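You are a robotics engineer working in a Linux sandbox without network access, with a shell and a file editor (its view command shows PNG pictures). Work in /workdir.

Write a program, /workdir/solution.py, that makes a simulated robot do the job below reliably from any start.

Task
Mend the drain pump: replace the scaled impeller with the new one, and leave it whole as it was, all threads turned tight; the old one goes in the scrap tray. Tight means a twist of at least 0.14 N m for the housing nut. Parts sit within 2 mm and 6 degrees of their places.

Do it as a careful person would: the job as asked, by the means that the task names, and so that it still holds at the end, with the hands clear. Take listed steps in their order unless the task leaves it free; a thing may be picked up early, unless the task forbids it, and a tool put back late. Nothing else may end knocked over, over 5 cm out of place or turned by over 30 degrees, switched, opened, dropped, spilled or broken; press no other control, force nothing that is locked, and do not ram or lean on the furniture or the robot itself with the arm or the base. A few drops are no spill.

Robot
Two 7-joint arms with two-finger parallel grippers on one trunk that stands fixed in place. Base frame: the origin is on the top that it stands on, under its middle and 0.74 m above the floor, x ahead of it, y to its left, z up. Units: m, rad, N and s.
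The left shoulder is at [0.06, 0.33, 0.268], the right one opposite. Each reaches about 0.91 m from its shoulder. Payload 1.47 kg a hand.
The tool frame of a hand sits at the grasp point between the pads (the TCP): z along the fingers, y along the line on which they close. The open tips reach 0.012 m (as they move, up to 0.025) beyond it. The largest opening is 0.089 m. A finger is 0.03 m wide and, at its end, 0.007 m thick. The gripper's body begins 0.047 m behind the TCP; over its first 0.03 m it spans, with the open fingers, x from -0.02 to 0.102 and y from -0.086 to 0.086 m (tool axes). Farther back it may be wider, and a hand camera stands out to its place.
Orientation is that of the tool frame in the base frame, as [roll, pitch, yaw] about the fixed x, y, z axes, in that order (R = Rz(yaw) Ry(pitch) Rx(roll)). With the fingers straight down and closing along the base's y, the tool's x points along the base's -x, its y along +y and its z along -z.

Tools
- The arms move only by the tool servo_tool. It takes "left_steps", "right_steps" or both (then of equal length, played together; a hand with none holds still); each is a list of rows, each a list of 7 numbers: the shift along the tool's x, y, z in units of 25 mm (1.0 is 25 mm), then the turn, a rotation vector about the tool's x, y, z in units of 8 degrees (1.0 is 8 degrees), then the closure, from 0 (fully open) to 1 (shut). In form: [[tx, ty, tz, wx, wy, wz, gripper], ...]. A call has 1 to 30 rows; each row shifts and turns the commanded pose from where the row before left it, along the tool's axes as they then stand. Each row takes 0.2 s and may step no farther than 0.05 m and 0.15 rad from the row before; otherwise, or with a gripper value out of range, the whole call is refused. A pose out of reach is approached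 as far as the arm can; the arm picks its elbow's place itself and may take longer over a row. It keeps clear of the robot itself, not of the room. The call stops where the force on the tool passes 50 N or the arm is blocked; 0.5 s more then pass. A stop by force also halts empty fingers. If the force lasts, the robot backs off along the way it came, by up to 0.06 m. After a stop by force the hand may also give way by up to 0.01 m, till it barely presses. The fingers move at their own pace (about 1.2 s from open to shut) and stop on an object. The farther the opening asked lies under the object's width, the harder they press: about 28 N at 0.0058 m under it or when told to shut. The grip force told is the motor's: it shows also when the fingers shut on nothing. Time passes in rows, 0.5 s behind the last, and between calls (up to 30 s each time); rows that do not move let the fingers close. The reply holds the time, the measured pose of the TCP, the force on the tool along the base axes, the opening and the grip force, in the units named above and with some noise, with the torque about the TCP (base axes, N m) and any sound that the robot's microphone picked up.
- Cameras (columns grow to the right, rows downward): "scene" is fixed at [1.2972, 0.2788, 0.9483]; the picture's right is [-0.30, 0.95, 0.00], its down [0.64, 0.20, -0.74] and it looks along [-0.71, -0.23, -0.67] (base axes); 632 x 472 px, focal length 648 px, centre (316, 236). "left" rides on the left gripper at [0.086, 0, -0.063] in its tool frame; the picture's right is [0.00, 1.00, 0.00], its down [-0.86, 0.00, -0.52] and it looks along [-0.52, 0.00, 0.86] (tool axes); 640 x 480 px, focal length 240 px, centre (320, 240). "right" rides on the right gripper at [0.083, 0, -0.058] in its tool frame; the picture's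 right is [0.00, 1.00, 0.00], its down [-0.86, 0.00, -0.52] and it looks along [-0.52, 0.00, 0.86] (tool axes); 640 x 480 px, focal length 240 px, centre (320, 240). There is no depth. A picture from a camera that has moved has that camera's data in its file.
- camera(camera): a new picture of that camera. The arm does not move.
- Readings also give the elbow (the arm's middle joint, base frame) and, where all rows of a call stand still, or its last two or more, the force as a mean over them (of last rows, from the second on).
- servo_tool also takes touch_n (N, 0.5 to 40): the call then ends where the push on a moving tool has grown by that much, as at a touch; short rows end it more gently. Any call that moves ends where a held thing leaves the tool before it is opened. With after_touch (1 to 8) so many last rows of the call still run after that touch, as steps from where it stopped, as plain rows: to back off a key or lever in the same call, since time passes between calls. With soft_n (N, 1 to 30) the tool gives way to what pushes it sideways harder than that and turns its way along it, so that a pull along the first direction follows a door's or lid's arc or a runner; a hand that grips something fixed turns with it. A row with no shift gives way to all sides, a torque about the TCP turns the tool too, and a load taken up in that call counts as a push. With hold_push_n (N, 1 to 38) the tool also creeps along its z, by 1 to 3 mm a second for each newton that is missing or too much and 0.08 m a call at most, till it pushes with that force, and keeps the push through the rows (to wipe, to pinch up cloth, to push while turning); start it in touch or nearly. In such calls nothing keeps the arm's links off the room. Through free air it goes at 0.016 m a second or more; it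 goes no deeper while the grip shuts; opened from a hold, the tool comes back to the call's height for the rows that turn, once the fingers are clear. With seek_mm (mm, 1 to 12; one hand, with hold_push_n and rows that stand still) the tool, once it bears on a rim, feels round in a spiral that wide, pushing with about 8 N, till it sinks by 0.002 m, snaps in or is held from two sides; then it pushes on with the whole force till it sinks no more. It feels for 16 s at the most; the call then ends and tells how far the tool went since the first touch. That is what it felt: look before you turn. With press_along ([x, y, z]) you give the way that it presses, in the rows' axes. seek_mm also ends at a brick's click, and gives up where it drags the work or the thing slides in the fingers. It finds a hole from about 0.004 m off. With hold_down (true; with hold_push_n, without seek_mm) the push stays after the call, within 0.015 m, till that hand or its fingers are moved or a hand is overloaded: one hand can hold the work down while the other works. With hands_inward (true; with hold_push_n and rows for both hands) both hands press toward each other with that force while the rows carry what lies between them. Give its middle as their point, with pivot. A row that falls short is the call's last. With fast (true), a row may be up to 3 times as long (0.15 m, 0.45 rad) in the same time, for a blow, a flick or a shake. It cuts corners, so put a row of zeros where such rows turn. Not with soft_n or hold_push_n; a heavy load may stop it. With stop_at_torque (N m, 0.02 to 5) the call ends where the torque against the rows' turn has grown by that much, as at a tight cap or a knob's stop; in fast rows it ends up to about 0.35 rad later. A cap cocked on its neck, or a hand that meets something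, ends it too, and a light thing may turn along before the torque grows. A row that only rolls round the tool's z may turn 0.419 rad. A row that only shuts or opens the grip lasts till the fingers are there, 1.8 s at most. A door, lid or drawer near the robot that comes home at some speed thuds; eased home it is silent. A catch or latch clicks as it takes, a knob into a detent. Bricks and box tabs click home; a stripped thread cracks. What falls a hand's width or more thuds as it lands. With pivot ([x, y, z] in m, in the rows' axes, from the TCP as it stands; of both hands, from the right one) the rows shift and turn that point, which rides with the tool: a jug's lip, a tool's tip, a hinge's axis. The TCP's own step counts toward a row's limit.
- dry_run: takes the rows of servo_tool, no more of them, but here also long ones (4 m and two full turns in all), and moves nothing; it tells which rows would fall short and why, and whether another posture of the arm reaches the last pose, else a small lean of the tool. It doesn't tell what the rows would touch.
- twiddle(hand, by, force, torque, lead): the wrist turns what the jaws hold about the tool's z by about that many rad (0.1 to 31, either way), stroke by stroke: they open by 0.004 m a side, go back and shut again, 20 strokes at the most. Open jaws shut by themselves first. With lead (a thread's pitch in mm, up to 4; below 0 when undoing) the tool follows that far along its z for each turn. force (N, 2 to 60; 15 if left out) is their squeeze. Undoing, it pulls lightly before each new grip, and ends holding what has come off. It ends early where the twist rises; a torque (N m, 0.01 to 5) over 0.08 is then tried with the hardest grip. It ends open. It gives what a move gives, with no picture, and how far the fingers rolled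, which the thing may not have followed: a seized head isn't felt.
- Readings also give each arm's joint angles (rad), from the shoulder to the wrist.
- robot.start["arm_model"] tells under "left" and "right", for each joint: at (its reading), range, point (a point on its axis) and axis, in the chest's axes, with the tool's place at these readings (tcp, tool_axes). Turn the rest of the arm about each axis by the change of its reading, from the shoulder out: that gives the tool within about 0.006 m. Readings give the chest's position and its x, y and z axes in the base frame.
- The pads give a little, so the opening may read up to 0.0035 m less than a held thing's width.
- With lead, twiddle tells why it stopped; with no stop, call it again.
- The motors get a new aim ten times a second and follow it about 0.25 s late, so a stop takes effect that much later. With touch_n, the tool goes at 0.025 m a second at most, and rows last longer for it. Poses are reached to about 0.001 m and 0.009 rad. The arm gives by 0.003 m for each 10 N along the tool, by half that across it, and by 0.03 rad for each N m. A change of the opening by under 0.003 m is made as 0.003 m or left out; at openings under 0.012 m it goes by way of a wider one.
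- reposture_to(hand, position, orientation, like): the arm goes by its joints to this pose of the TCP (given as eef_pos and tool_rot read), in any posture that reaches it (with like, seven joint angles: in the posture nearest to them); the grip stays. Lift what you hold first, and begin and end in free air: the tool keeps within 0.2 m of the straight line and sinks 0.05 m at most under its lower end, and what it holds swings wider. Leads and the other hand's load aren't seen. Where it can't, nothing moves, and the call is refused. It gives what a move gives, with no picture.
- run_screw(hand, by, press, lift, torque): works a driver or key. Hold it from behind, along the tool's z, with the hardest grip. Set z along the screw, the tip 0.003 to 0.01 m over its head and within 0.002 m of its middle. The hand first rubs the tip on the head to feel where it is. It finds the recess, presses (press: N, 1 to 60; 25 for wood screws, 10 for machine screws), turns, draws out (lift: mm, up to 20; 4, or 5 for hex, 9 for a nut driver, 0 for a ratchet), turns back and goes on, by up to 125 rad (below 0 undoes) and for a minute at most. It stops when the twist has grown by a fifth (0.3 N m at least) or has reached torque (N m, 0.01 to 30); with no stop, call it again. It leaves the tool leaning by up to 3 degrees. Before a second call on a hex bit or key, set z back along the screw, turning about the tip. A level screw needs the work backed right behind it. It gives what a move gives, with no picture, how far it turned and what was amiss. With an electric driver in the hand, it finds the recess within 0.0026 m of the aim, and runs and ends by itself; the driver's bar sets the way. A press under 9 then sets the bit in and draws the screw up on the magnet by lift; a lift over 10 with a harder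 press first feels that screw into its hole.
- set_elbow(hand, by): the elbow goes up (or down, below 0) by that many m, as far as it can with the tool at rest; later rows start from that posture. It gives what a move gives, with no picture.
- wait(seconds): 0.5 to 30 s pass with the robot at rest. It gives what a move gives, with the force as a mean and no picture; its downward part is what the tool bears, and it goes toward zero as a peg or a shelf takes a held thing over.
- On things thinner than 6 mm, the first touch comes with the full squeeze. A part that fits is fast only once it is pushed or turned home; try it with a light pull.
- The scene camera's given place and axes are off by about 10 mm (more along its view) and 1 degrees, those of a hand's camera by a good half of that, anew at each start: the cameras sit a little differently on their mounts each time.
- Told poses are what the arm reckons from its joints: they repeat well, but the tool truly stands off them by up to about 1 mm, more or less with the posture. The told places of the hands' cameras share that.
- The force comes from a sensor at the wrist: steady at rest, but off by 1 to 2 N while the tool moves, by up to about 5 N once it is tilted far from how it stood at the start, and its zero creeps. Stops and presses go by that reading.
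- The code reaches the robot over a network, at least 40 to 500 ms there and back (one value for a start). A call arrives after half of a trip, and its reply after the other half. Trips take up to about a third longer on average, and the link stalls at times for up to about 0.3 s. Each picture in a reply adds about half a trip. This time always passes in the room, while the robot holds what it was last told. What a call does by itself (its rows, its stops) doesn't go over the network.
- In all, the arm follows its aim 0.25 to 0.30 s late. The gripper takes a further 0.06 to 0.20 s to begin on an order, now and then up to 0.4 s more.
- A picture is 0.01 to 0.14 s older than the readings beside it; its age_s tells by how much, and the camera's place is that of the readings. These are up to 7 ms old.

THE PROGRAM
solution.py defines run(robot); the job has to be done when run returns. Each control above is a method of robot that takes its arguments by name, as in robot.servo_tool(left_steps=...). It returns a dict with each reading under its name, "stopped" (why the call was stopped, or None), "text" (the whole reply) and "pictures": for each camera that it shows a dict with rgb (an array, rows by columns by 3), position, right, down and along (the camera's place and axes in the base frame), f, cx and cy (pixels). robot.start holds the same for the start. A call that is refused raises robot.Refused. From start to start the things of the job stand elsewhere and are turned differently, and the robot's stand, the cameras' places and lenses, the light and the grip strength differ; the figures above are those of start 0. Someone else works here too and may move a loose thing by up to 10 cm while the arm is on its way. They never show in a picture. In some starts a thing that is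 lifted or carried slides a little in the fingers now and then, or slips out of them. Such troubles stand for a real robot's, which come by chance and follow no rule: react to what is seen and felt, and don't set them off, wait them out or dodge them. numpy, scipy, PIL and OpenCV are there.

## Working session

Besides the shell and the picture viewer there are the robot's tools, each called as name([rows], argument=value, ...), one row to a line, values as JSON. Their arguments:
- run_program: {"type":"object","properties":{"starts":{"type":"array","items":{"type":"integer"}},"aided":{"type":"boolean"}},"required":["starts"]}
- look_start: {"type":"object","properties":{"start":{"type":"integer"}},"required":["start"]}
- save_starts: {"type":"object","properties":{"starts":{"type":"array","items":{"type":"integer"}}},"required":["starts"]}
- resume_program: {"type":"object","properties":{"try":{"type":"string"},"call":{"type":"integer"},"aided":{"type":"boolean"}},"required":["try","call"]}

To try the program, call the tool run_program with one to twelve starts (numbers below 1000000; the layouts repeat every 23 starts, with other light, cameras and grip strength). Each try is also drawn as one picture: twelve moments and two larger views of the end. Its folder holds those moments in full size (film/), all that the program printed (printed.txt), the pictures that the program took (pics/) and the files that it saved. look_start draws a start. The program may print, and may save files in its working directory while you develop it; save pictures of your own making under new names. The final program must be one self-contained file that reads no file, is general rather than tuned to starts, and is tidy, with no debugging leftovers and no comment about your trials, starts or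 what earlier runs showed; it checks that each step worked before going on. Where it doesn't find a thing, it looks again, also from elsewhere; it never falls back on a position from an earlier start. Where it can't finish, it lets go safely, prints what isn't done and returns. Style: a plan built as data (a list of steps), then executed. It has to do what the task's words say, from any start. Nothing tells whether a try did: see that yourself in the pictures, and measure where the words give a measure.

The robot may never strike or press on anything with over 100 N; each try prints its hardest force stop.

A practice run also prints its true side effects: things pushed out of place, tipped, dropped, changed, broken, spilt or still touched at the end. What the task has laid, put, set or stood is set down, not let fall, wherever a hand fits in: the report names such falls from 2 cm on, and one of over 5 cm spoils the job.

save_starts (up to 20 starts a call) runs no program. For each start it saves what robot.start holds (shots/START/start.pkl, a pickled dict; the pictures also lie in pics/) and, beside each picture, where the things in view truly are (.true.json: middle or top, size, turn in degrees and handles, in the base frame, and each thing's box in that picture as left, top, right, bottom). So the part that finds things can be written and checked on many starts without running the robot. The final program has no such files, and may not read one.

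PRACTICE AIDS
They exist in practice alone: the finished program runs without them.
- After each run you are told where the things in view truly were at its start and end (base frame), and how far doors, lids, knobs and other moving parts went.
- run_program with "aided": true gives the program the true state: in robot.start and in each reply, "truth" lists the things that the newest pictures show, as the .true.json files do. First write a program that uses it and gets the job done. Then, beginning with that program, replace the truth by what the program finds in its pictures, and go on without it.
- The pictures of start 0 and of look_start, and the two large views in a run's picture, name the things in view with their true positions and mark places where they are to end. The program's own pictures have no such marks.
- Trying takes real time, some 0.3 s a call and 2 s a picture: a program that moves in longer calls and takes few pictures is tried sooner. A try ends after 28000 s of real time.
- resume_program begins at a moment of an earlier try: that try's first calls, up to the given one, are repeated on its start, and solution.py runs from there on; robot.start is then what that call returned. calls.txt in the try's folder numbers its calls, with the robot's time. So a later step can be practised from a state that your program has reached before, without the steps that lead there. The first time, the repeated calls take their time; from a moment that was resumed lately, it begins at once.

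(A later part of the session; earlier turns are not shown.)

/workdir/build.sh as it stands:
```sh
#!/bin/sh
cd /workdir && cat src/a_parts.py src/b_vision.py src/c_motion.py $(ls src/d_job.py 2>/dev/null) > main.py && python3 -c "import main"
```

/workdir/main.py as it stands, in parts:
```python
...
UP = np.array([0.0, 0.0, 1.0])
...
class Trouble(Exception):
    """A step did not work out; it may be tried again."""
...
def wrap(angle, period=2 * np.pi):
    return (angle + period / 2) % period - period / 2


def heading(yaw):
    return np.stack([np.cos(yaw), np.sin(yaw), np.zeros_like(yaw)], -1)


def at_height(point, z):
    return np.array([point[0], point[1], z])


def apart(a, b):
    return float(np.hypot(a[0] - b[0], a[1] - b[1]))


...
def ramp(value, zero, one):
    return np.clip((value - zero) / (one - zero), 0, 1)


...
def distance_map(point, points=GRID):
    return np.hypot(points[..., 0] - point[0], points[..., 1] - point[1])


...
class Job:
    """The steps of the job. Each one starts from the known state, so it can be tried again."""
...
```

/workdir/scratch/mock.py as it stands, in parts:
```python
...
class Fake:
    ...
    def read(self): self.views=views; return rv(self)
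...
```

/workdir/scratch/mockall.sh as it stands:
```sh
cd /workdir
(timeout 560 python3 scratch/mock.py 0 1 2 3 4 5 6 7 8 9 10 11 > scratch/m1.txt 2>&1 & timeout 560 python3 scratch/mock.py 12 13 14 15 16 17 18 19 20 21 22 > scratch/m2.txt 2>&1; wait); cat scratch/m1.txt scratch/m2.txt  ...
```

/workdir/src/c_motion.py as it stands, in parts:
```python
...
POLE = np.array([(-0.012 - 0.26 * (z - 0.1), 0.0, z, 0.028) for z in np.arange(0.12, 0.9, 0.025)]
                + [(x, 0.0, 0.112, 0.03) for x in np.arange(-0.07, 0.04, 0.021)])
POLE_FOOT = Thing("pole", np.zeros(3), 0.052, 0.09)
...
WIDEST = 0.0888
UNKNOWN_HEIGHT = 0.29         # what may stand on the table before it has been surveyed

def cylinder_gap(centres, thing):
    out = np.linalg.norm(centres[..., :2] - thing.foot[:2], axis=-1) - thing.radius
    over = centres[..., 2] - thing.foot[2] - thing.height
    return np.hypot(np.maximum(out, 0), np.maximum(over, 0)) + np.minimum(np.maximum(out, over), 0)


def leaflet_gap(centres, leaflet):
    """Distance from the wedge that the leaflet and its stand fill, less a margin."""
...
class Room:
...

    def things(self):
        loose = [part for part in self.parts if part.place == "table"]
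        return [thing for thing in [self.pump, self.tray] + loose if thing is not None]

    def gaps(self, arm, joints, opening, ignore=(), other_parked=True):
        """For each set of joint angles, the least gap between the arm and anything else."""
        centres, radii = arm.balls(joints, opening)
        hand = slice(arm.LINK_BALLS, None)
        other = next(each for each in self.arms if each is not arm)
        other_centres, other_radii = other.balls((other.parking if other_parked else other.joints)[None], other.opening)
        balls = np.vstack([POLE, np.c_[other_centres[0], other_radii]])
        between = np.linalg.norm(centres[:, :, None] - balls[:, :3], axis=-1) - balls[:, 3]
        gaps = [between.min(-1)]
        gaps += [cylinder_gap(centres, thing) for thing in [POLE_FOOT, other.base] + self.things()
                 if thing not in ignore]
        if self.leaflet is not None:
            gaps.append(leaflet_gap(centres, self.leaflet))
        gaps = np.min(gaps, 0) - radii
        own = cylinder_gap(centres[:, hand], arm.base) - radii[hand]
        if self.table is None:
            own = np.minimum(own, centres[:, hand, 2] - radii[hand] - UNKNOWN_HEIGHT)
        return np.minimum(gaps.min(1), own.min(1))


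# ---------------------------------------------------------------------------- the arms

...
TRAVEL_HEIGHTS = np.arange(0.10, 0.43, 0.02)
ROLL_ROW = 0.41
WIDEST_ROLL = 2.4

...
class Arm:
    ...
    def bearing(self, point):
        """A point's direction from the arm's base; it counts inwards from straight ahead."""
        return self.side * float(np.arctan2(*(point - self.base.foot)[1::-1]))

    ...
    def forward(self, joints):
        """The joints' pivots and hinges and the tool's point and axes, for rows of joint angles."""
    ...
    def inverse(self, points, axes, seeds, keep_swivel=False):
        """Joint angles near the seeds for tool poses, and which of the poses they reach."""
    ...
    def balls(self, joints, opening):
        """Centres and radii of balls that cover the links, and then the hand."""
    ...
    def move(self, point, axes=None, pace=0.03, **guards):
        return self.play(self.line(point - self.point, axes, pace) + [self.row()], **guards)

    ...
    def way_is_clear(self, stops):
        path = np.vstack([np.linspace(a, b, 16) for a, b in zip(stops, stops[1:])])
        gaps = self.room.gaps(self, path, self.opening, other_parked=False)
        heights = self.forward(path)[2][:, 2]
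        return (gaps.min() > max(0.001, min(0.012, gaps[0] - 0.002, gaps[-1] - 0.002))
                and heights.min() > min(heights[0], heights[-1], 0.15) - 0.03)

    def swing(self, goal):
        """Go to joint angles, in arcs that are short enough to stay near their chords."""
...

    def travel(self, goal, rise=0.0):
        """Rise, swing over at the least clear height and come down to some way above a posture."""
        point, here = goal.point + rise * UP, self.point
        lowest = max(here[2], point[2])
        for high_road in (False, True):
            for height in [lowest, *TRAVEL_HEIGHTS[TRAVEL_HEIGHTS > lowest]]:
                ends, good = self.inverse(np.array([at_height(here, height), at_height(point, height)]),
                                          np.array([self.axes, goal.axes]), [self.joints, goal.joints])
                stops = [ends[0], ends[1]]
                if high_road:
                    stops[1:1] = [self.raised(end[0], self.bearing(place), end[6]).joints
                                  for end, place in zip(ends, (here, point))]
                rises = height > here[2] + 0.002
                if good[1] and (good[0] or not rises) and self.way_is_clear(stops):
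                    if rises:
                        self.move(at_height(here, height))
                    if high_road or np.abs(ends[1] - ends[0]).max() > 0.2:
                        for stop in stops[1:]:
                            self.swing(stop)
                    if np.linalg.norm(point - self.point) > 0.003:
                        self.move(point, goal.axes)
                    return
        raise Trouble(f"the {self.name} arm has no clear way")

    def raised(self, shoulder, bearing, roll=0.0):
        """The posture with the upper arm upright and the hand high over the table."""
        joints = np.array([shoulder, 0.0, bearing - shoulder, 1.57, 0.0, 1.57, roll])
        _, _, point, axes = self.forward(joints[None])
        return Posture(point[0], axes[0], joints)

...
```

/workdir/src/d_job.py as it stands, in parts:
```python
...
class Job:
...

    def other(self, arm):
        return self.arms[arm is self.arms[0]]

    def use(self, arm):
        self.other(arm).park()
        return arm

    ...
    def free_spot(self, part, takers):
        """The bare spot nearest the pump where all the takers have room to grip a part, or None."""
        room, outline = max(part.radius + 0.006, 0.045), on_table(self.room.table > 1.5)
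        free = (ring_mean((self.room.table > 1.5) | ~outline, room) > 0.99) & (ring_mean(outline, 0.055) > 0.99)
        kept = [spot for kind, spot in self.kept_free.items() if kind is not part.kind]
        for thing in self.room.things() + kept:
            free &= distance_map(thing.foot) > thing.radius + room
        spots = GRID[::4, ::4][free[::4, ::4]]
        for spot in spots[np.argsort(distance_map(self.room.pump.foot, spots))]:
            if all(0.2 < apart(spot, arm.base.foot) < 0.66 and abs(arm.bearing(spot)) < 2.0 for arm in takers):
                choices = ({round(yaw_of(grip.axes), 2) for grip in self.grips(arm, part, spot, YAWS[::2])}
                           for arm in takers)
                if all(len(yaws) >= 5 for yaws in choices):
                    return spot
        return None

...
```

```bash
cd /workdir && python3 - <<'EOF'
s=open('src/c_motion.py').read()
i=s.index("    def gaps(self, arm"); j=s.index("# ---------------------------------------------------------------------------- the arms")
s=s[:i]+'''    def clearance(self, points, things):
        """How far points are from the pole, the leaflet and the given things."""
        gaps = [ball_gap(points, POLE)] + [cylinder_gap(points, thing) for thing in [POLE_FOOT, *things]]
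        if self.leaflet is not None:
            gaps.append(leaflet_gap(points, self.leaflet))
        return np.min(gaps, 0)

    def gaps(self, arm, joints, opening, ignore=(), other_parked=True):
        """For each set of joint angles, the least gap between the arm and anything else."""
        centres, radii = arm.balls(joints, opening)
        other = self.other(arm)
        other_centres, other_radii = other.balls((other.parking if other_parked else other.joints)[None], WIDEST)
        gaps = self.clearance(centres, [other.base] + [thing for thing in self.things() if thing not in ignore])
        gaps = np.minimum(gaps, ball_gap(centres, np.c_[other_centres[0], other_radii]))
        hand = slice(arm.LINK_BALLS, None)
        gaps[:, hand] = np.minimum(gaps[:, hand], cylinder_gap(centres[:, hand], arm.base))
        if self.table is None:
            gaps[:, hand] = np.minimum(gaps[:, hand], centres[:, hand, 2] - UNKNOWN_HEIGHT)
        return (gaps - radii).min(1)


'''+s[j:]
s=s.replace('''    def things(self):''','''    def other(self, arm):
        return self.arms[1 - self.arms.index(arm)]

    def things(self):''')
s=s.replace('''def cylinder_gap(''','''def ball_gap(centres, balls):
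    return (np.linalg.norm(centres[..., None, :] - balls[:, :3], axis=-1) - balls[:, 3]).min(-1)


def cylinder_gap(''')
i=s.index("    def travel(self"); j=s.index("    def raised(")
s=s[:i]+'''    def routes(self, point, goal):
        """Ways to a point over a posture, the plainest first: a height to rise to and joint angles to pass."""
        here, legs = self.point, []
        lowest = max(here[2], point[2])
        for height in [lowest, *TRAVEL_HEIGHTS[TRAVEL_HEIGHTS > lowest]]:
            ends, good = self.inverse(np.array([at_height(here, height), at_height(point, height)]),
                                      np.array([self.axes, goal.axes]), [self.joints, goal.joints])
            if good[1] and (good[0] or height < here[2] + 0.002):
                legs.append((height, *ends))
                yield height, list(ends)
        for height, first, last in legs:
            yield height, [first, self.raised(first[0], self.bearing(here), first[6]).joints,
                           self.raised(last[0], self.bearing(point), last[6]).joints, last]
        for height, first, last in legs[1::2]:
            _, _, middle, axes = self.forward((first + last)[None] / 2)
            vias, good = self.inverse(middle + DETOURS, np.repeat(axes, len(DETOURS), 0),
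                                      np.tile((first + last) / 2, (len(DETOURS), 1)))
            for via in vias[good]:
                for roll in (via[6], first[6], last[6]):
                    yield height, [first, np.r_[via[:6], roll], last]

    def travel(self, goal, rise=0.0):
        """Rise, swing over by a clear way and come down to some way above a posture."""
        point = goal.point + rise * UP
        for height, stops in self.routes(point, goal):
            if self.way_is_clear(stops):
                if height > self.point[2] + 0.002:
                    self.move(at_height(self.point, height))
                if len(stops) > 2 or np.abs(stops[1] - stops[0]).max() > 0.2:
                    for stop in stops[1:]:
                        self.swing(stop)
                if np.linalg.norm(point - self.point) > 0.003:
                    self.move(point, goal.axes)
                return
        raise Trouble(f"the {self.name} arm has no clear way")

'''+s[j:]
s=s.replace("ROLL_ROW = 0.41\n","DETOURS = np.vstack([size * heading(np.arange(8) * np.pi / 4) for size in (0.06, 0.14)])\nROLL_ROW = 0.41\n")
open('src/c_motion.py','w').write(s)
s=open('src/d_job.py').read()
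s=s.replace('''    def other(self, arm):
        return self.arms[arm is self.arms[0]]

''','').replace("self.other(","self.room.other(")
s=s.replace('''        for spot in spots[np.argsort(distance_map(self.room.pump.foot, spots))]:
''','''        headroom = self.room.clearance(spots + 0.15 * UP, [arm.base for arm in self.arms])
        for spot in spots[np.argsort(distance_map(self.room.pump.foot, spots) + 0.3 * ramp(headroom, 0.14, 0.06))]:
''').replace("The bare spot nearest the pump where","A bare, open spot near the pump where")
open('src/d_job.py','w').write(s)
EOF
./build.sh; export OMP_NUM_THREADS=1 OPENBLAS_NUM_THREADS=1; sh scratch/mockall.sh | cut -c1-250
```

```text
 1 0 left spans [2.4, 2.4, 2.4] t 834 calls 328 cpu 9 leafgap 0.015 lvta[ 0.36 -0.09] lvta[0.52 0.06] lvta[ 0.43 -0.09] l^hou lvta[ 0.24 -0.04] l^sca lvtr[0.5  0.24] l^new l^hou l^fir l^sec l^thi
 1 1 right spans [0.8, 1.8, 2.4] t 1088 calls 474 cpu 9 leafgap 0.03 rvta[0.03 0.15] rvta[ 0.28 -0.06] rvta[ 0.25 -0.1 ] r^hou rvta[0.24 0.06] r^sca rvta[0.32 0.2 ] l^sca lvtr[0.14 0.55] r^new r^hou r^fir r^sec r^thi
 1 2 left spans [2.4, 2.4, 2.4] t 850 calls 333 cpu 7 leafgap 0.013 lvta[ 0.28 -0.14] lvta[ 0.19 -0.07] lvta[ 0.33 -0.17] l^hou lvta[0.52 0.01] l^sca lvtr[0.51 0.17] l^new l^hou l^firs-1.0 l^sec l^thi
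 1 3 right spans [2.4, 0.5, 2.4] t 1200 calls 542 cpu 12 leafgap 0.03 rvta[0.2  0.22] rvta[0.2  0.28] rvta[-0.02 -0.12] r^hou rvta[ 0.19 -0.02] r^sca rvta[ 0.2  -0.15] l^sca lvtr[0.05 0.52]t-10 l^new lvta[0.2  0.15] r^new r^hou r^fir r^sec r^this-1.0
 1 4 left spans [2.4, 2.4, 1.1] t 1009 calls 412 cpu 10 leafgap 0.03 lvta[0.2  0.02] lvta[ 0.14 -0.01] lvta[-0.02  0.12] l^hou lvta[ 0.2  -0.26] l^sca lvtr[0.13 0.11] r^new rvta[ 0.19 -0.09] l^new l^hou l^fir l^sec l^this-1.0
 1 5 right spans [2.4, 0.5, 2.4] t 1191 calls 537 cpu 9 leafgap 0.022 rvta[0.2  0.22] rvta[0.2  0.28] rvta[ 0.08 -0.1 ] r^hou rvta[0.17 0.02] r^sca rvta[ 0.17 -0.1 ] l^sca lvtr[0.15 0.49]t-10 l^newt-10 lvta[0.2  0.15]t-10 r^new r^hou r^fir r^sec r^th
 1 6 right spans [2.4, 2.4, 2.4] t 909 calls 351 cpu 8 leafgap 0.051 rvta[0.28 0.26] rvta[0.24 0.3 ] rvta[ 0.17 -0.1 ] r^hou rvta[0.24 0.01] r^sca rvtr[0.04 0.17] l^new lvta[0.3  0.15] r^new r^hou r^fir r^sec r^thi
 1 7 left spans [2.4, 2.4, 2.4] t 834 calls 328 cpu 8 leafgap 0.016 lvta[0.51 0.12] lvta[0.48 0.17] lvta[0.52 0.06] l^hou lvta[ 0.3  -0.09] l^sca lvtr[0.62 0.24] l^new l^hou l^fir l^sec l^thi
 1 8 right spans [2.4, 2.4, 1.3] t 978 calls 396 cpu 8 leafgap 0.015 rvta[0.2  0.01] rvta[ 0.27 -0.01] rvta[ 0.32 -0.04] r^hou rvta[0.28 0.22] r^sca rvtr[ 0.2  -0.11] l^newt-10s-1.0 lvta[0.25 0.09]t-10 r^new r^hou r^fir r^sec r^thi
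 1 9 right spans [2.4, 2.4, 2.4] t 897 calls 348 cpu 9 leafgap 0.123 rvta[ 0.2  -0.04] rvta[ 0.17 -0.09] rvta[ 0.25 -0.07] r^hou rvta[0.24 0.22] l^sca lvtr[0.18 0.46]t-20 l^newt-10 lvta[0.24 0.04]t-10 r^new r^hou r^fir r^sec r^thi
 1 10 left spans [2.4, 2.4, 2.4] t 841 calls 330 cpu 8 leafgap 0.015 lvta[ 0.28 -0.06] lvta[0.48 0.17] lvta[ 0.24 -0.01] l^hou lvta[0.52 0.01] l^sca lvtr[0.53 0.38] l^new l^hou l^fir l^secs-0.5 l^thi
 1 11 right spans [2.4, 2.4, 2.4] t 900 calls 348 cpu 8 leafgap 0.024 rvta[0.28 0.26] rvta[0.01 0.15] rvta[0.24 0.3 ] r^hou rvta[0.24 0.01] l^scas-1.0 lvtr[0.26 0.46] l^new lvta[0.3  0.15] r^new r^hou r^fir r^sec r^thi
 1 12 left spans [2.4, 2.4, 2.4] t 841 calls 329 cpu 10 leafgap 0.08 lvta[0.32 0.12] lvta[ 0.06 -0.15] lvta[0.12 0.1 ] l^hou lvta[ 0.28 -0.17] l^sca lvtr[0.21 0.19]t-10 l^new l^hou l^fir l^sec l^this-1.0
 1 13 left spans [2.4, 0.7, 2.4] t 1047 calls 460 cpu 8 leafgap 0.01 lvta[0.25 0.02] lvta[0.2  0.06] lvta[ 0.33 -0.04] l^hou lvta[ 0.28 -0.2 ] l^sca lvtr[ 0.2  -0.43]t20 l^new l^hou l^fir l^sec l^thi
 1 14 left spans [2.4, 2.4, 2.4] t 836 calls 327 cpu 7 leafgap 0.124 lvta[ 0.27 -0.09] lvta[ 0.27 -0.15] lvta[ 0.27 -0.28] l^hou lvta[0.27 0.41] l^sca lvtr[0.23 0.15] l^new l^hous-1.0 l^fir l^sec l^thi
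 1 15 left spans [2.4, 0.7, 2.4] t 1121 calls 488 cpu 9 leafgap 0.015 lvta[0.2  0.04] lvta[0.27 0.06] lvta[ 0.24 -0.3 ] l^hou lvta[ 0.27 -0.07] l^sca lvta[ 0.27 -0.22] r^scas0.5 rvtr[ 0.19 -0.49]t-10 r^new rvta[ 0.25 -0.22] l^new l^hou l^fir l^sec l^
 1 16 left spans [2.4, 2.4, 2.4] t 896 calls 347 cpu 10 leafgap 0.045 lvta[ 0.28 -0.25] lvta[ 0.25 -0.3 ] lvta[ 0.01 -0.15] l^hou lvta[0.22 0.01] l^sca lvtr[0.05 0.14]t-10 r^newt-10 rvta[ 0.3  -0.15]t-10 l^new l^hou l^fir l^sec l^this0.5
 1 17 left spans [2.4, 2.4, 2.4] t 837 calls 327 cpu 8 leafgap 0.024 lvta[ 0.25 -0.26] lvta[-0.02 -0.15] lvta[0.24 0.15] l^hou lvta[0.24 0.02] l^sca lvtr[0.11 0.16]t-10 l^new l^hou l^fir l^secs0.5 l^thi
 1 18 left spans [2.4, 2.4, 2.4] t 899 calls 348 cpu 8 leafgap 0.068 lvta[ 0.28 -0.25] lvta[ 0.25 -0.3 ] lvta[ 0.01 -0.15] l^hou lvta[0.22 0.01] l^sca lvtr[0.06 0.14]t-10 r^newt-10s-1.0 rvta[ 0.3  -0.15]t-10 l^new l^hou l^fir l^sec l^this0.5
 1 19 left spans [2.4, 2.4, 2.4] t 854 calls 331 cpu 8 leafgap 0.038 lvta[ 0.01 -0.15] lvta[0.17 0.12] lvta[-0.05 -0.17] l^hou lvta[0.22 0.01] l^sca lvtr[0.05 0.18]t-20 l^new l^hou l^firs0.5 l^secs0.5 l^this0.5
 1 20 right spans [2.4, 2.4, 2.4] t 840 calls 328 cpu 8 leafgap 0.125 rvta[ 0.3  -0.01] rvta[0.24 0.18] rvta[ 0.32 -0.07] r^hou rvta[ 0.19 -0.1 ] r^sca rvtr[0.21 0.31] r^news-1.0 r^hou r^fir r^sec r^thi
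 1 21 left spans [2.4, 0.7, 2.4] t 1044 calls 458 cpu 8 leafgap 0.019 lvta[0.2  0.01] lvta[0.28 0.01] lvta[-0.02 -0.15] l^hou lvta[ 0.28 -0.2 ] l^sca lvtr[ 0.19 -0.35] l^news-0.5 l^hou l^fir l^sec l^this0.5
 1 22 left spans [2.4, 2.4, 2.4] t 842 calls 330 cpu 8 leafgap 0.008 lvta[ 0.28 -0.06] lvta[0.52 0.04] lvta[ 0.28 -0.12] l^hou lvta[0.49 0.17] l^sca lvtr[0.63 0.3 ] l^new l^hou l^fir l^sec l^this-1.0
```

```bash
cd /workdir && cat > harness.py <<'EOF'
"""development harness: records calls, compares locators with the truth, replays a recording"""
import sys,os,pickle,time,traceback,builtins,importlib.util
import numpy as np
np.set_printoptions(precision=4,suppress=True,linewidth=250)
def load(path):
    out=[]
    with open(path,'rb') as f:
        while True:
            try: out.append(pickle.load(f))
            except EOFError: return out
class Done(Exception): pass
class Rec:
    class Refused(Exception): pass
    def __init__(s,robot,replay=None,upto=0,out='.'):
        s.robot=robot; s.old=replay; s.upto=upto; s.n=0; s.k=0; s.job=None
        s.start=replay[0] if replay else robot.start; s.last=s.start; s.truth=s.start.get('truth'); s.title=''
        s.f=open(out+'/log.pkl','wb') if robot else None; s.txt=open(out+'/log.txt','w',buffering=1)
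        s.dump(s.start); s.locs=open(out+'/locs.pkl','wb')
    def dump(s,x):
        if s.f: pickle.dump(x,s.f); s.f.flush()
    def note(s,*a): s.txt.write(' '.join(map(str,a))+'\n')
    def __getattr__(s,tool):
        def call(**kw):
            s.k+=1
            if s.old and s.n<s.upto:
                if s.k>=len(s.old): raise Done()
                t,k,o=s.old[s.k]
                if t!=tool: s.note('REPLAY MISMATCH',s.k,t,tool); raise Done('mismatch at %d: %s vs %s'%(s.n,t,tool))
            elif s.robot is None: raise Done()
            else:
                try: o=getattr(s.robot,tool)(**kw)
                except s.robot.Refused as e: o=str(e)
            s.dump((tool,kw,o))
            if isinstance(o,str): s.note('REFUSED',tool,{k:v for k,v in kw.items() if 'steps' not in k},o); raise s.Refused(o)
            s.n+=1
            if 'left_eef_pos' in o: s.last=o
            if o.get('truth') is not None: s.truth=o['truth']
            s.line(tool,kw,o); return o
        return call
    def line(s,tool,kw,o):
        if tool=='camera': s.note(s.n,'camera',kw['camera']); return
        h=kw.get('hand') or ('left' if 'left_steps' in kw else 'right'); rows=kw.get(h+'_steps')
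        g={k:v for k,v in kw.items() if k in('touch_n','stop_at_torque','hold_push_n','seek_mm')}
        d=''
        if rows: r=np.array(rows); d=f"{len(rows)}r dz{r[:,2].sum()*25:.1f} roll{np.radians(r[:,5].sum()*8):.2f} g{r[-1,6]:.2f}"
        elif 'like' in kw: d='like'+str(np.round(kw['like'],2).tolist())
        ex={k:v for k,v in o.items() if not k.startswith(('left_','right_','chest')) and k not in('text','truth','pictures','time_s','stopped')}
        s.note(s.n,f"t{o['time_s']:.0f}",h[0],tool[:5],d,g or '','p',o[h+'_eef_pos'],'q',np.round(o[h+'_joint angles'],2).tolist(),'F',o[h+'_contact_force'],'Tz',o[h+'_torque'][2],'w',o[h+'_gripper_width'],o[h+'_finger_force'],(o['stopped'] or '')[:90],ex or '',s.held(h))
    def true(s,name,near):
        key={'housing':'pump housing'}.get(name,'housing nut' if 'nut' in name else name); c=[]
        for t in s.truth or []:
            if t['name']==key and 'centre' in t:
                yaw=np.radians(t['yaw']); p=np.array(t['centre'],float)
                if key=='pump housing': yaw-=np.pi/2; p[:2]-=0.006*np.array([np.cos(yaw),np.sin(yaw)])
                p[2]-={'pump housing':.025,'housing nut':.0145}.get(key,.013)
                c.append((p,yaw,t['tilt']))
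        return min(c,key=lambda x:np.linalg.norm(x[0]-near)) if c else None
    def held(s,h):
        if not s.job: return ''
        a=s.job.arms[h=='right']
        if not a.hold: return ''
        from scipy.spatial.transform import Rotation
        p=np.array(s.last[h+'_eef_pos']); R=Rotation.from_euler('xyz',s.last[h+'_tool_rot']).as_matrix()
        t=s.true(a.hold.part.name,p)
        if t is None: return ''
        return f"HELD {np.round((R.T@(t[0]-p)-a.hold.offset)*1e3,1).tolist()} tilt {t[2]}"
def drive(robot,assist=False,replay=None,upto=0,out='.',hook=None):
    spec=importlib.util.spec_from_file_location('main','/workdir/main.py'); M=importlib.util.module_from_spec(spec); sys.modules['main']=M; spec.loader.exec_module(M)
    if robot: open(out+'/main_used.py','w').write(open('/workdir/main.py').read())
    r=Rec(robot,load(replay) if replay else None,upto,out)
    init=M.Job.__init__
    def i2(self,rb): init(self,rb); r.job=self
    M.Job.__init__=i2
    def pr(*a):
        t=' '.join(map(str,a)); r.note('##',t)
        if t.startswith(' ') or t[0].isupper(): builtins.print(f"[{r.n} t{r.last['time_s']:.0f} {r.title}]",t)
        else: r.title=t
    M.print=pr
    loc=M.Job.locate
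    def l2(self,view,part,foot,reach,yaw=None):
        f=loc(self,view,part,foot,reach,yaw); t=r.true(part.name,foot)
        pickle.dump(dict(k=r.k,name=part.name,foot=np.array(foot),reach=reach,yaw=yaw,mount=view.mount.copy(),found=f,true=t,place=part.place,title=r.title),r.locs); r.locs.flush()
        if t is None: r.note('  LOC',part.name,reach,f); return f
        per={'housing':2*np.pi,'new impeller':np.pi/3}.get(part.name)
        inside=M.apart(t[0],foot)<reach
        e=None if f is None else (np.round((f[0]-t[0])*1e3,1).tolist(),round(float(np.degrees(M.wrap(f[1]-t[1],per))),1) if per else '')
        bad=(f is None and inside) or (f is not None and (M.apart(f[0],t[0])>(0.005 if 'scaled' in part.name else 0.002) or (part.name=='housing' and abs(e[1])>1.5)))
        r.note('  LOC',part.name,part.place,reach,'err',e,'off',np.round((t[0]-foot)*1e3,1).tolist(),'tilt',t[2],'MISS' if bad else '')
        if bad and assist: return (M.at_height(t[0],foot[2]),t[1]) if inside else None
        return f
    M.Job.locate=l2
    cal=M.calibrate
    def c2(*a):
        f=cal(*a); t=r.true('housing',a[1]); r.note('  CAL',f,t); return f
    M.calibrate=c2
    if hook: hook(M,r)
    t0=time.process_time()
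    try: M.run(r)
    except Done as e: builtins.print('replay ended',e)
    except Exception: builtins.print(traceback.format_exc()[-1500:]); r.note(traceback.format_exc())
    builtins.print('end t',r.last['time_s'],'calls',r.n,'cpu',round(time.process_time()-t0))
    return M,r
EOF
cat > solution.py <<'EOF'
import sys; sys.path.insert(0,'/workdir')
import harness
def run(robot): harness.drive(robot,assist=True)
EOF
```

```text
(no output)
```

run_program(starts=[0,3,8,16], aided=true)

```text
start 0: the program ran to its end; ended at 1048 s after 520 calls; force stops 0; side effects: none; picture: runs/020_start0/film.png
truly, at the start (base frame, m): new impeller middle [0.275, -0.155, 0.013], turned -63.0 degrees; pump housing middle [0.375, 0.056, 0.085], turned 45.0 degrees; housing nut middle [0.335, 0.096, 0.08], turned 45.0 degrees; housing nut middle [0.356, 0.011, 0.08], turned 45.0 degrees; housing nut middle [0.42, 0.075, 0.08], turned 45.0 degrees; scrap tray top [0.505, 0.244, 0.004], turned 84.0 degrees; leaflet middle [0.243, 0.262, 0.133], turned 45.0 degrees; scrap tray middle [0.505, 0.244, 0.013], turned 84.0 degrees
truly, at the end (base frame, m): pump housing middle [0.376, 0.056, 0.085], turned 45.0 degrees; housing nut middle [0.335, 0.096, 0.08], turned -61.0 degrees; housing nut middle [0.356, 0.011, 0.08], turned -53.0 degrees; housing nut middle [0.42, 0.075, 0.08], turned -73.0 degrees; scaled impeller middle [0.505, 0.244, 0.017], turned 90.0 degrees; scrap tray top [0.505, 0.244, 0.004], turned 84.0 degrees
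[232 t473 set the new impeller on the shaft]   the new impeller slid in the fingers
[252 t504 set the new impeller on the shaft]   the new impeller slid in the fingers
[272 t537 set the new impeller on the shaft]   the new impeller slid in the fingers
[290 t567 set the new impeller on the shaft]   the new impeller slid in the fingers
[310 t600 set the new impeller on the shaft]   the new impeller slid in the fingers
[520 t1048 take the hands away] The pump is mended.
end t 1047.5 calls 520 cpu 14

start 3: the program ran to its end; ended at 124 s after 70 calls; force stops 0; side effects: none; picture: runs/020_start3/film.png
truly, at the start (base frame, m): new impeller middle [0.083, -0.114, 0.013], turned -89.0 degrees; pump housing middle [0.076, 0.155, 0.085], turned 90.0 degrees; housing nut middle [0.019, 0.155, 0.08], turned 90.0 degrees; housing nut middle [0.094, 0.11, 0.08], turned 90.0 degrees; housing nut middle [0.094, 0.2, 0.08], turned 90.0 degrees
truly, at the end (base frame, m): new impeller middle [0.083, -0.114, 0.013], turned -89.0 degrees; pump housing middle [0.076, 0.155, 0.085], turned 90.0 degrees; housing nut middle [0.019, 0.155, 0.08], turned 90.0 degrees; housing nut middle [0.094, 0.11, 0.08], turned 90.0 degrees; housing nut middle [0.094, 0.2, 0.08], turned 90.0 degrees; scaled impeller middle [0.07, 0.155, 0.073], turned 90.0 degrees; scrap tray top [0.05, 0.522, 0.004], turned 110.0 degrees
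[60 t114 unscrew the first nut]   reposture_to was refused: it found no way there; nothing moved
[60 t114 unscrew the first nut]   reposture_to was refused: it found no way there; nothing moved
[60 t114 unscrew the first nut]   reposture_to was refused: it found no way there; nothing moved
[60 t114 unscrew the first nut]   reposture_to was refused: it found no way there; nothing moved
[60 t114 unscrew the first nut]   reposture_to was refused: it found no way there; nothing moved
[60 t114 unscrew the first nut]   reposture_to was refused: it found no way there; nothing moved
[64 t124 unscrew the first nut] Not done: unscrew the first nut; lay the first nut aside; unscrew the second nut; lay the second nut aside; unscrew the third nut; lay the third nut aside; lift the housing off and lay it aside; put the scaled impeller in the scrap tray; set the new impeller on the shaft; set the housing on the studs; screw the first nut on tight; screw the second nut on tight; screw the third nut on tight; take the hands away
end t 123.6 calls 64 cpu 8

start 8: the program ran to its end; ended at 1178 s after 592 calls; force stops 0; side effects: none; picture: runs/020_start8/film.png
truly, at the start (base frame, m): new impeller middle [0.013, 0.495, 0.013], turned -70.0 degrees; pump housing middle [0.124, 0.145, 0.085], turned -90.0 degrees; housing nut middle [0.181, 0.145, 0.08], turned -90.0 degrees; housing nut middle [0.106, 0.19, 0.08], turned -90.0 degrees; housing nut middle [0.106, 0.1, 0.08], turned -90.0 degrees; scrap tray top [0.202, -0.112, 0.004], turned -85.0 degrees; leaflet middle [0.489, 0.16, 0.133], turned -84.0 degrees
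truly, at the end (base frame, m): new impeller middle [0.13, 0.145, 0.073], turned -156.0 degrees; pump housing middle [0.125, 0.145, 0.085], turned -90.0 degrees; housing nut middle [0.181, 0.145, 0.08], turned 78.0 degrees; housing nut middle [0.106, 0.19, 0.08], turned -63.0 degrees; housing nut middle [0.106, 0.1, 0.08], turned 108.0 degrees; scaled impeller middle [0.201, -0.112, 0.017], turned -120.0 degrees; scrap tray top [0.202, -0.112, 0.004], turned -85.0 degrees
[278 t570 set the new impeller on the shaft]   the new impeller slid in the fingers
[304 t609 set the new impeller on the shaft]   the new impeller did not go all the way down
[434 t850 screw the second nut on tight]   the second nut did not go onto its stud
[511 t1011 screw the third nut on tight]   the third nut slid in the fingers
[592 t1178 take the hands away] The pump is mended.
end t 1178.1 calls 592 cpu 14

start 16: the program ran to its end; ended at 1319 s after 591 calls; force stops 0; side effects: none; picture: runs/020_start16/film.png
truly, at the start (base frame, m): new impeller middle [0.276, -0.368, 0.013], turned -143.0 degrees; pump housing middle [0.176, -0.145, 0.085], turned 90.0 degrees; housing nut middle [0.119, -0.145, 0.08], turned 90.0 degrees; housing nut middle [0.194, -0.19, 0.08], turned 90.0 degrees; housing nut middle [0.194, -0.1, 0.08], turned 90.0 degrees; scaled impeller middle [0.17, -0.145, 0.073], turned 90.0 degrees; scrap tray top [0.054, 0.143, 0.004], turned 101.0 degrees
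truly, at the end (base frame, m): 
[182 t462 lay the third nut aside]   reposture_to was refused: it found no way there; nothing moved
[182 t462 lay the third nut aside]   reposture_to was refused: it found no way there; nothing moved
[184 t469 lay the third nut aside]   the third nut slipped out of the fingers
[196 t489 lay the third nut aside]   the third nut is not between the fingers
[267 t632 set the new impeller on the shaft]   the new impeller did not go all the way down
[309 t710 set the housing on the studs]   the housing slid in the fingers
[331 t751 set the housing on the studs] The housing does not show at its place.
[350 t788 screw the first nut on tight]   the first nut slid in the fingers
[372 t831 screw the first nut on tight]   the first nut slid in the fingers
[388 t865 screw the first nut on tight]   the first nut slid in the fingers
[410 t908 screw the first nut on tight]   the first nut slid in the fingers
[516 t1171 screw the second nut on tight]   the second nut took only 0.03 N m
[554 t1253 screw the second nut on tight]   the second nut took only 0.03 N m
[580 t1306 screw the third nut on tight]   the left arm was stopped (left hand): the arm was blocked (arm near the other arm); the commanded pose is now the measured one
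[580 t1306 screw the third nut on tight]   reposture_to was refused: it found no way there; nothing moved
[580 t1306 screw the third nut on tight]   reposture_to was refused: it found no way there; nothing moved
[580 t1306 screw the third nut on tight]   reposture_to was refused: it found no way there; nothing moved
[580 t1306 screw the third nut on tight]   reposture_to was refused: it found no way there; nothing moved
[580 t1306 screw the third nut on tight]   reposture_to was refused: it found no way there; nothing moved
[584 t1319 screw the third nut on tight] Not done: screw the third nut on tight; take the hands away
end t 1319.3 calls 584 cpu 16
```

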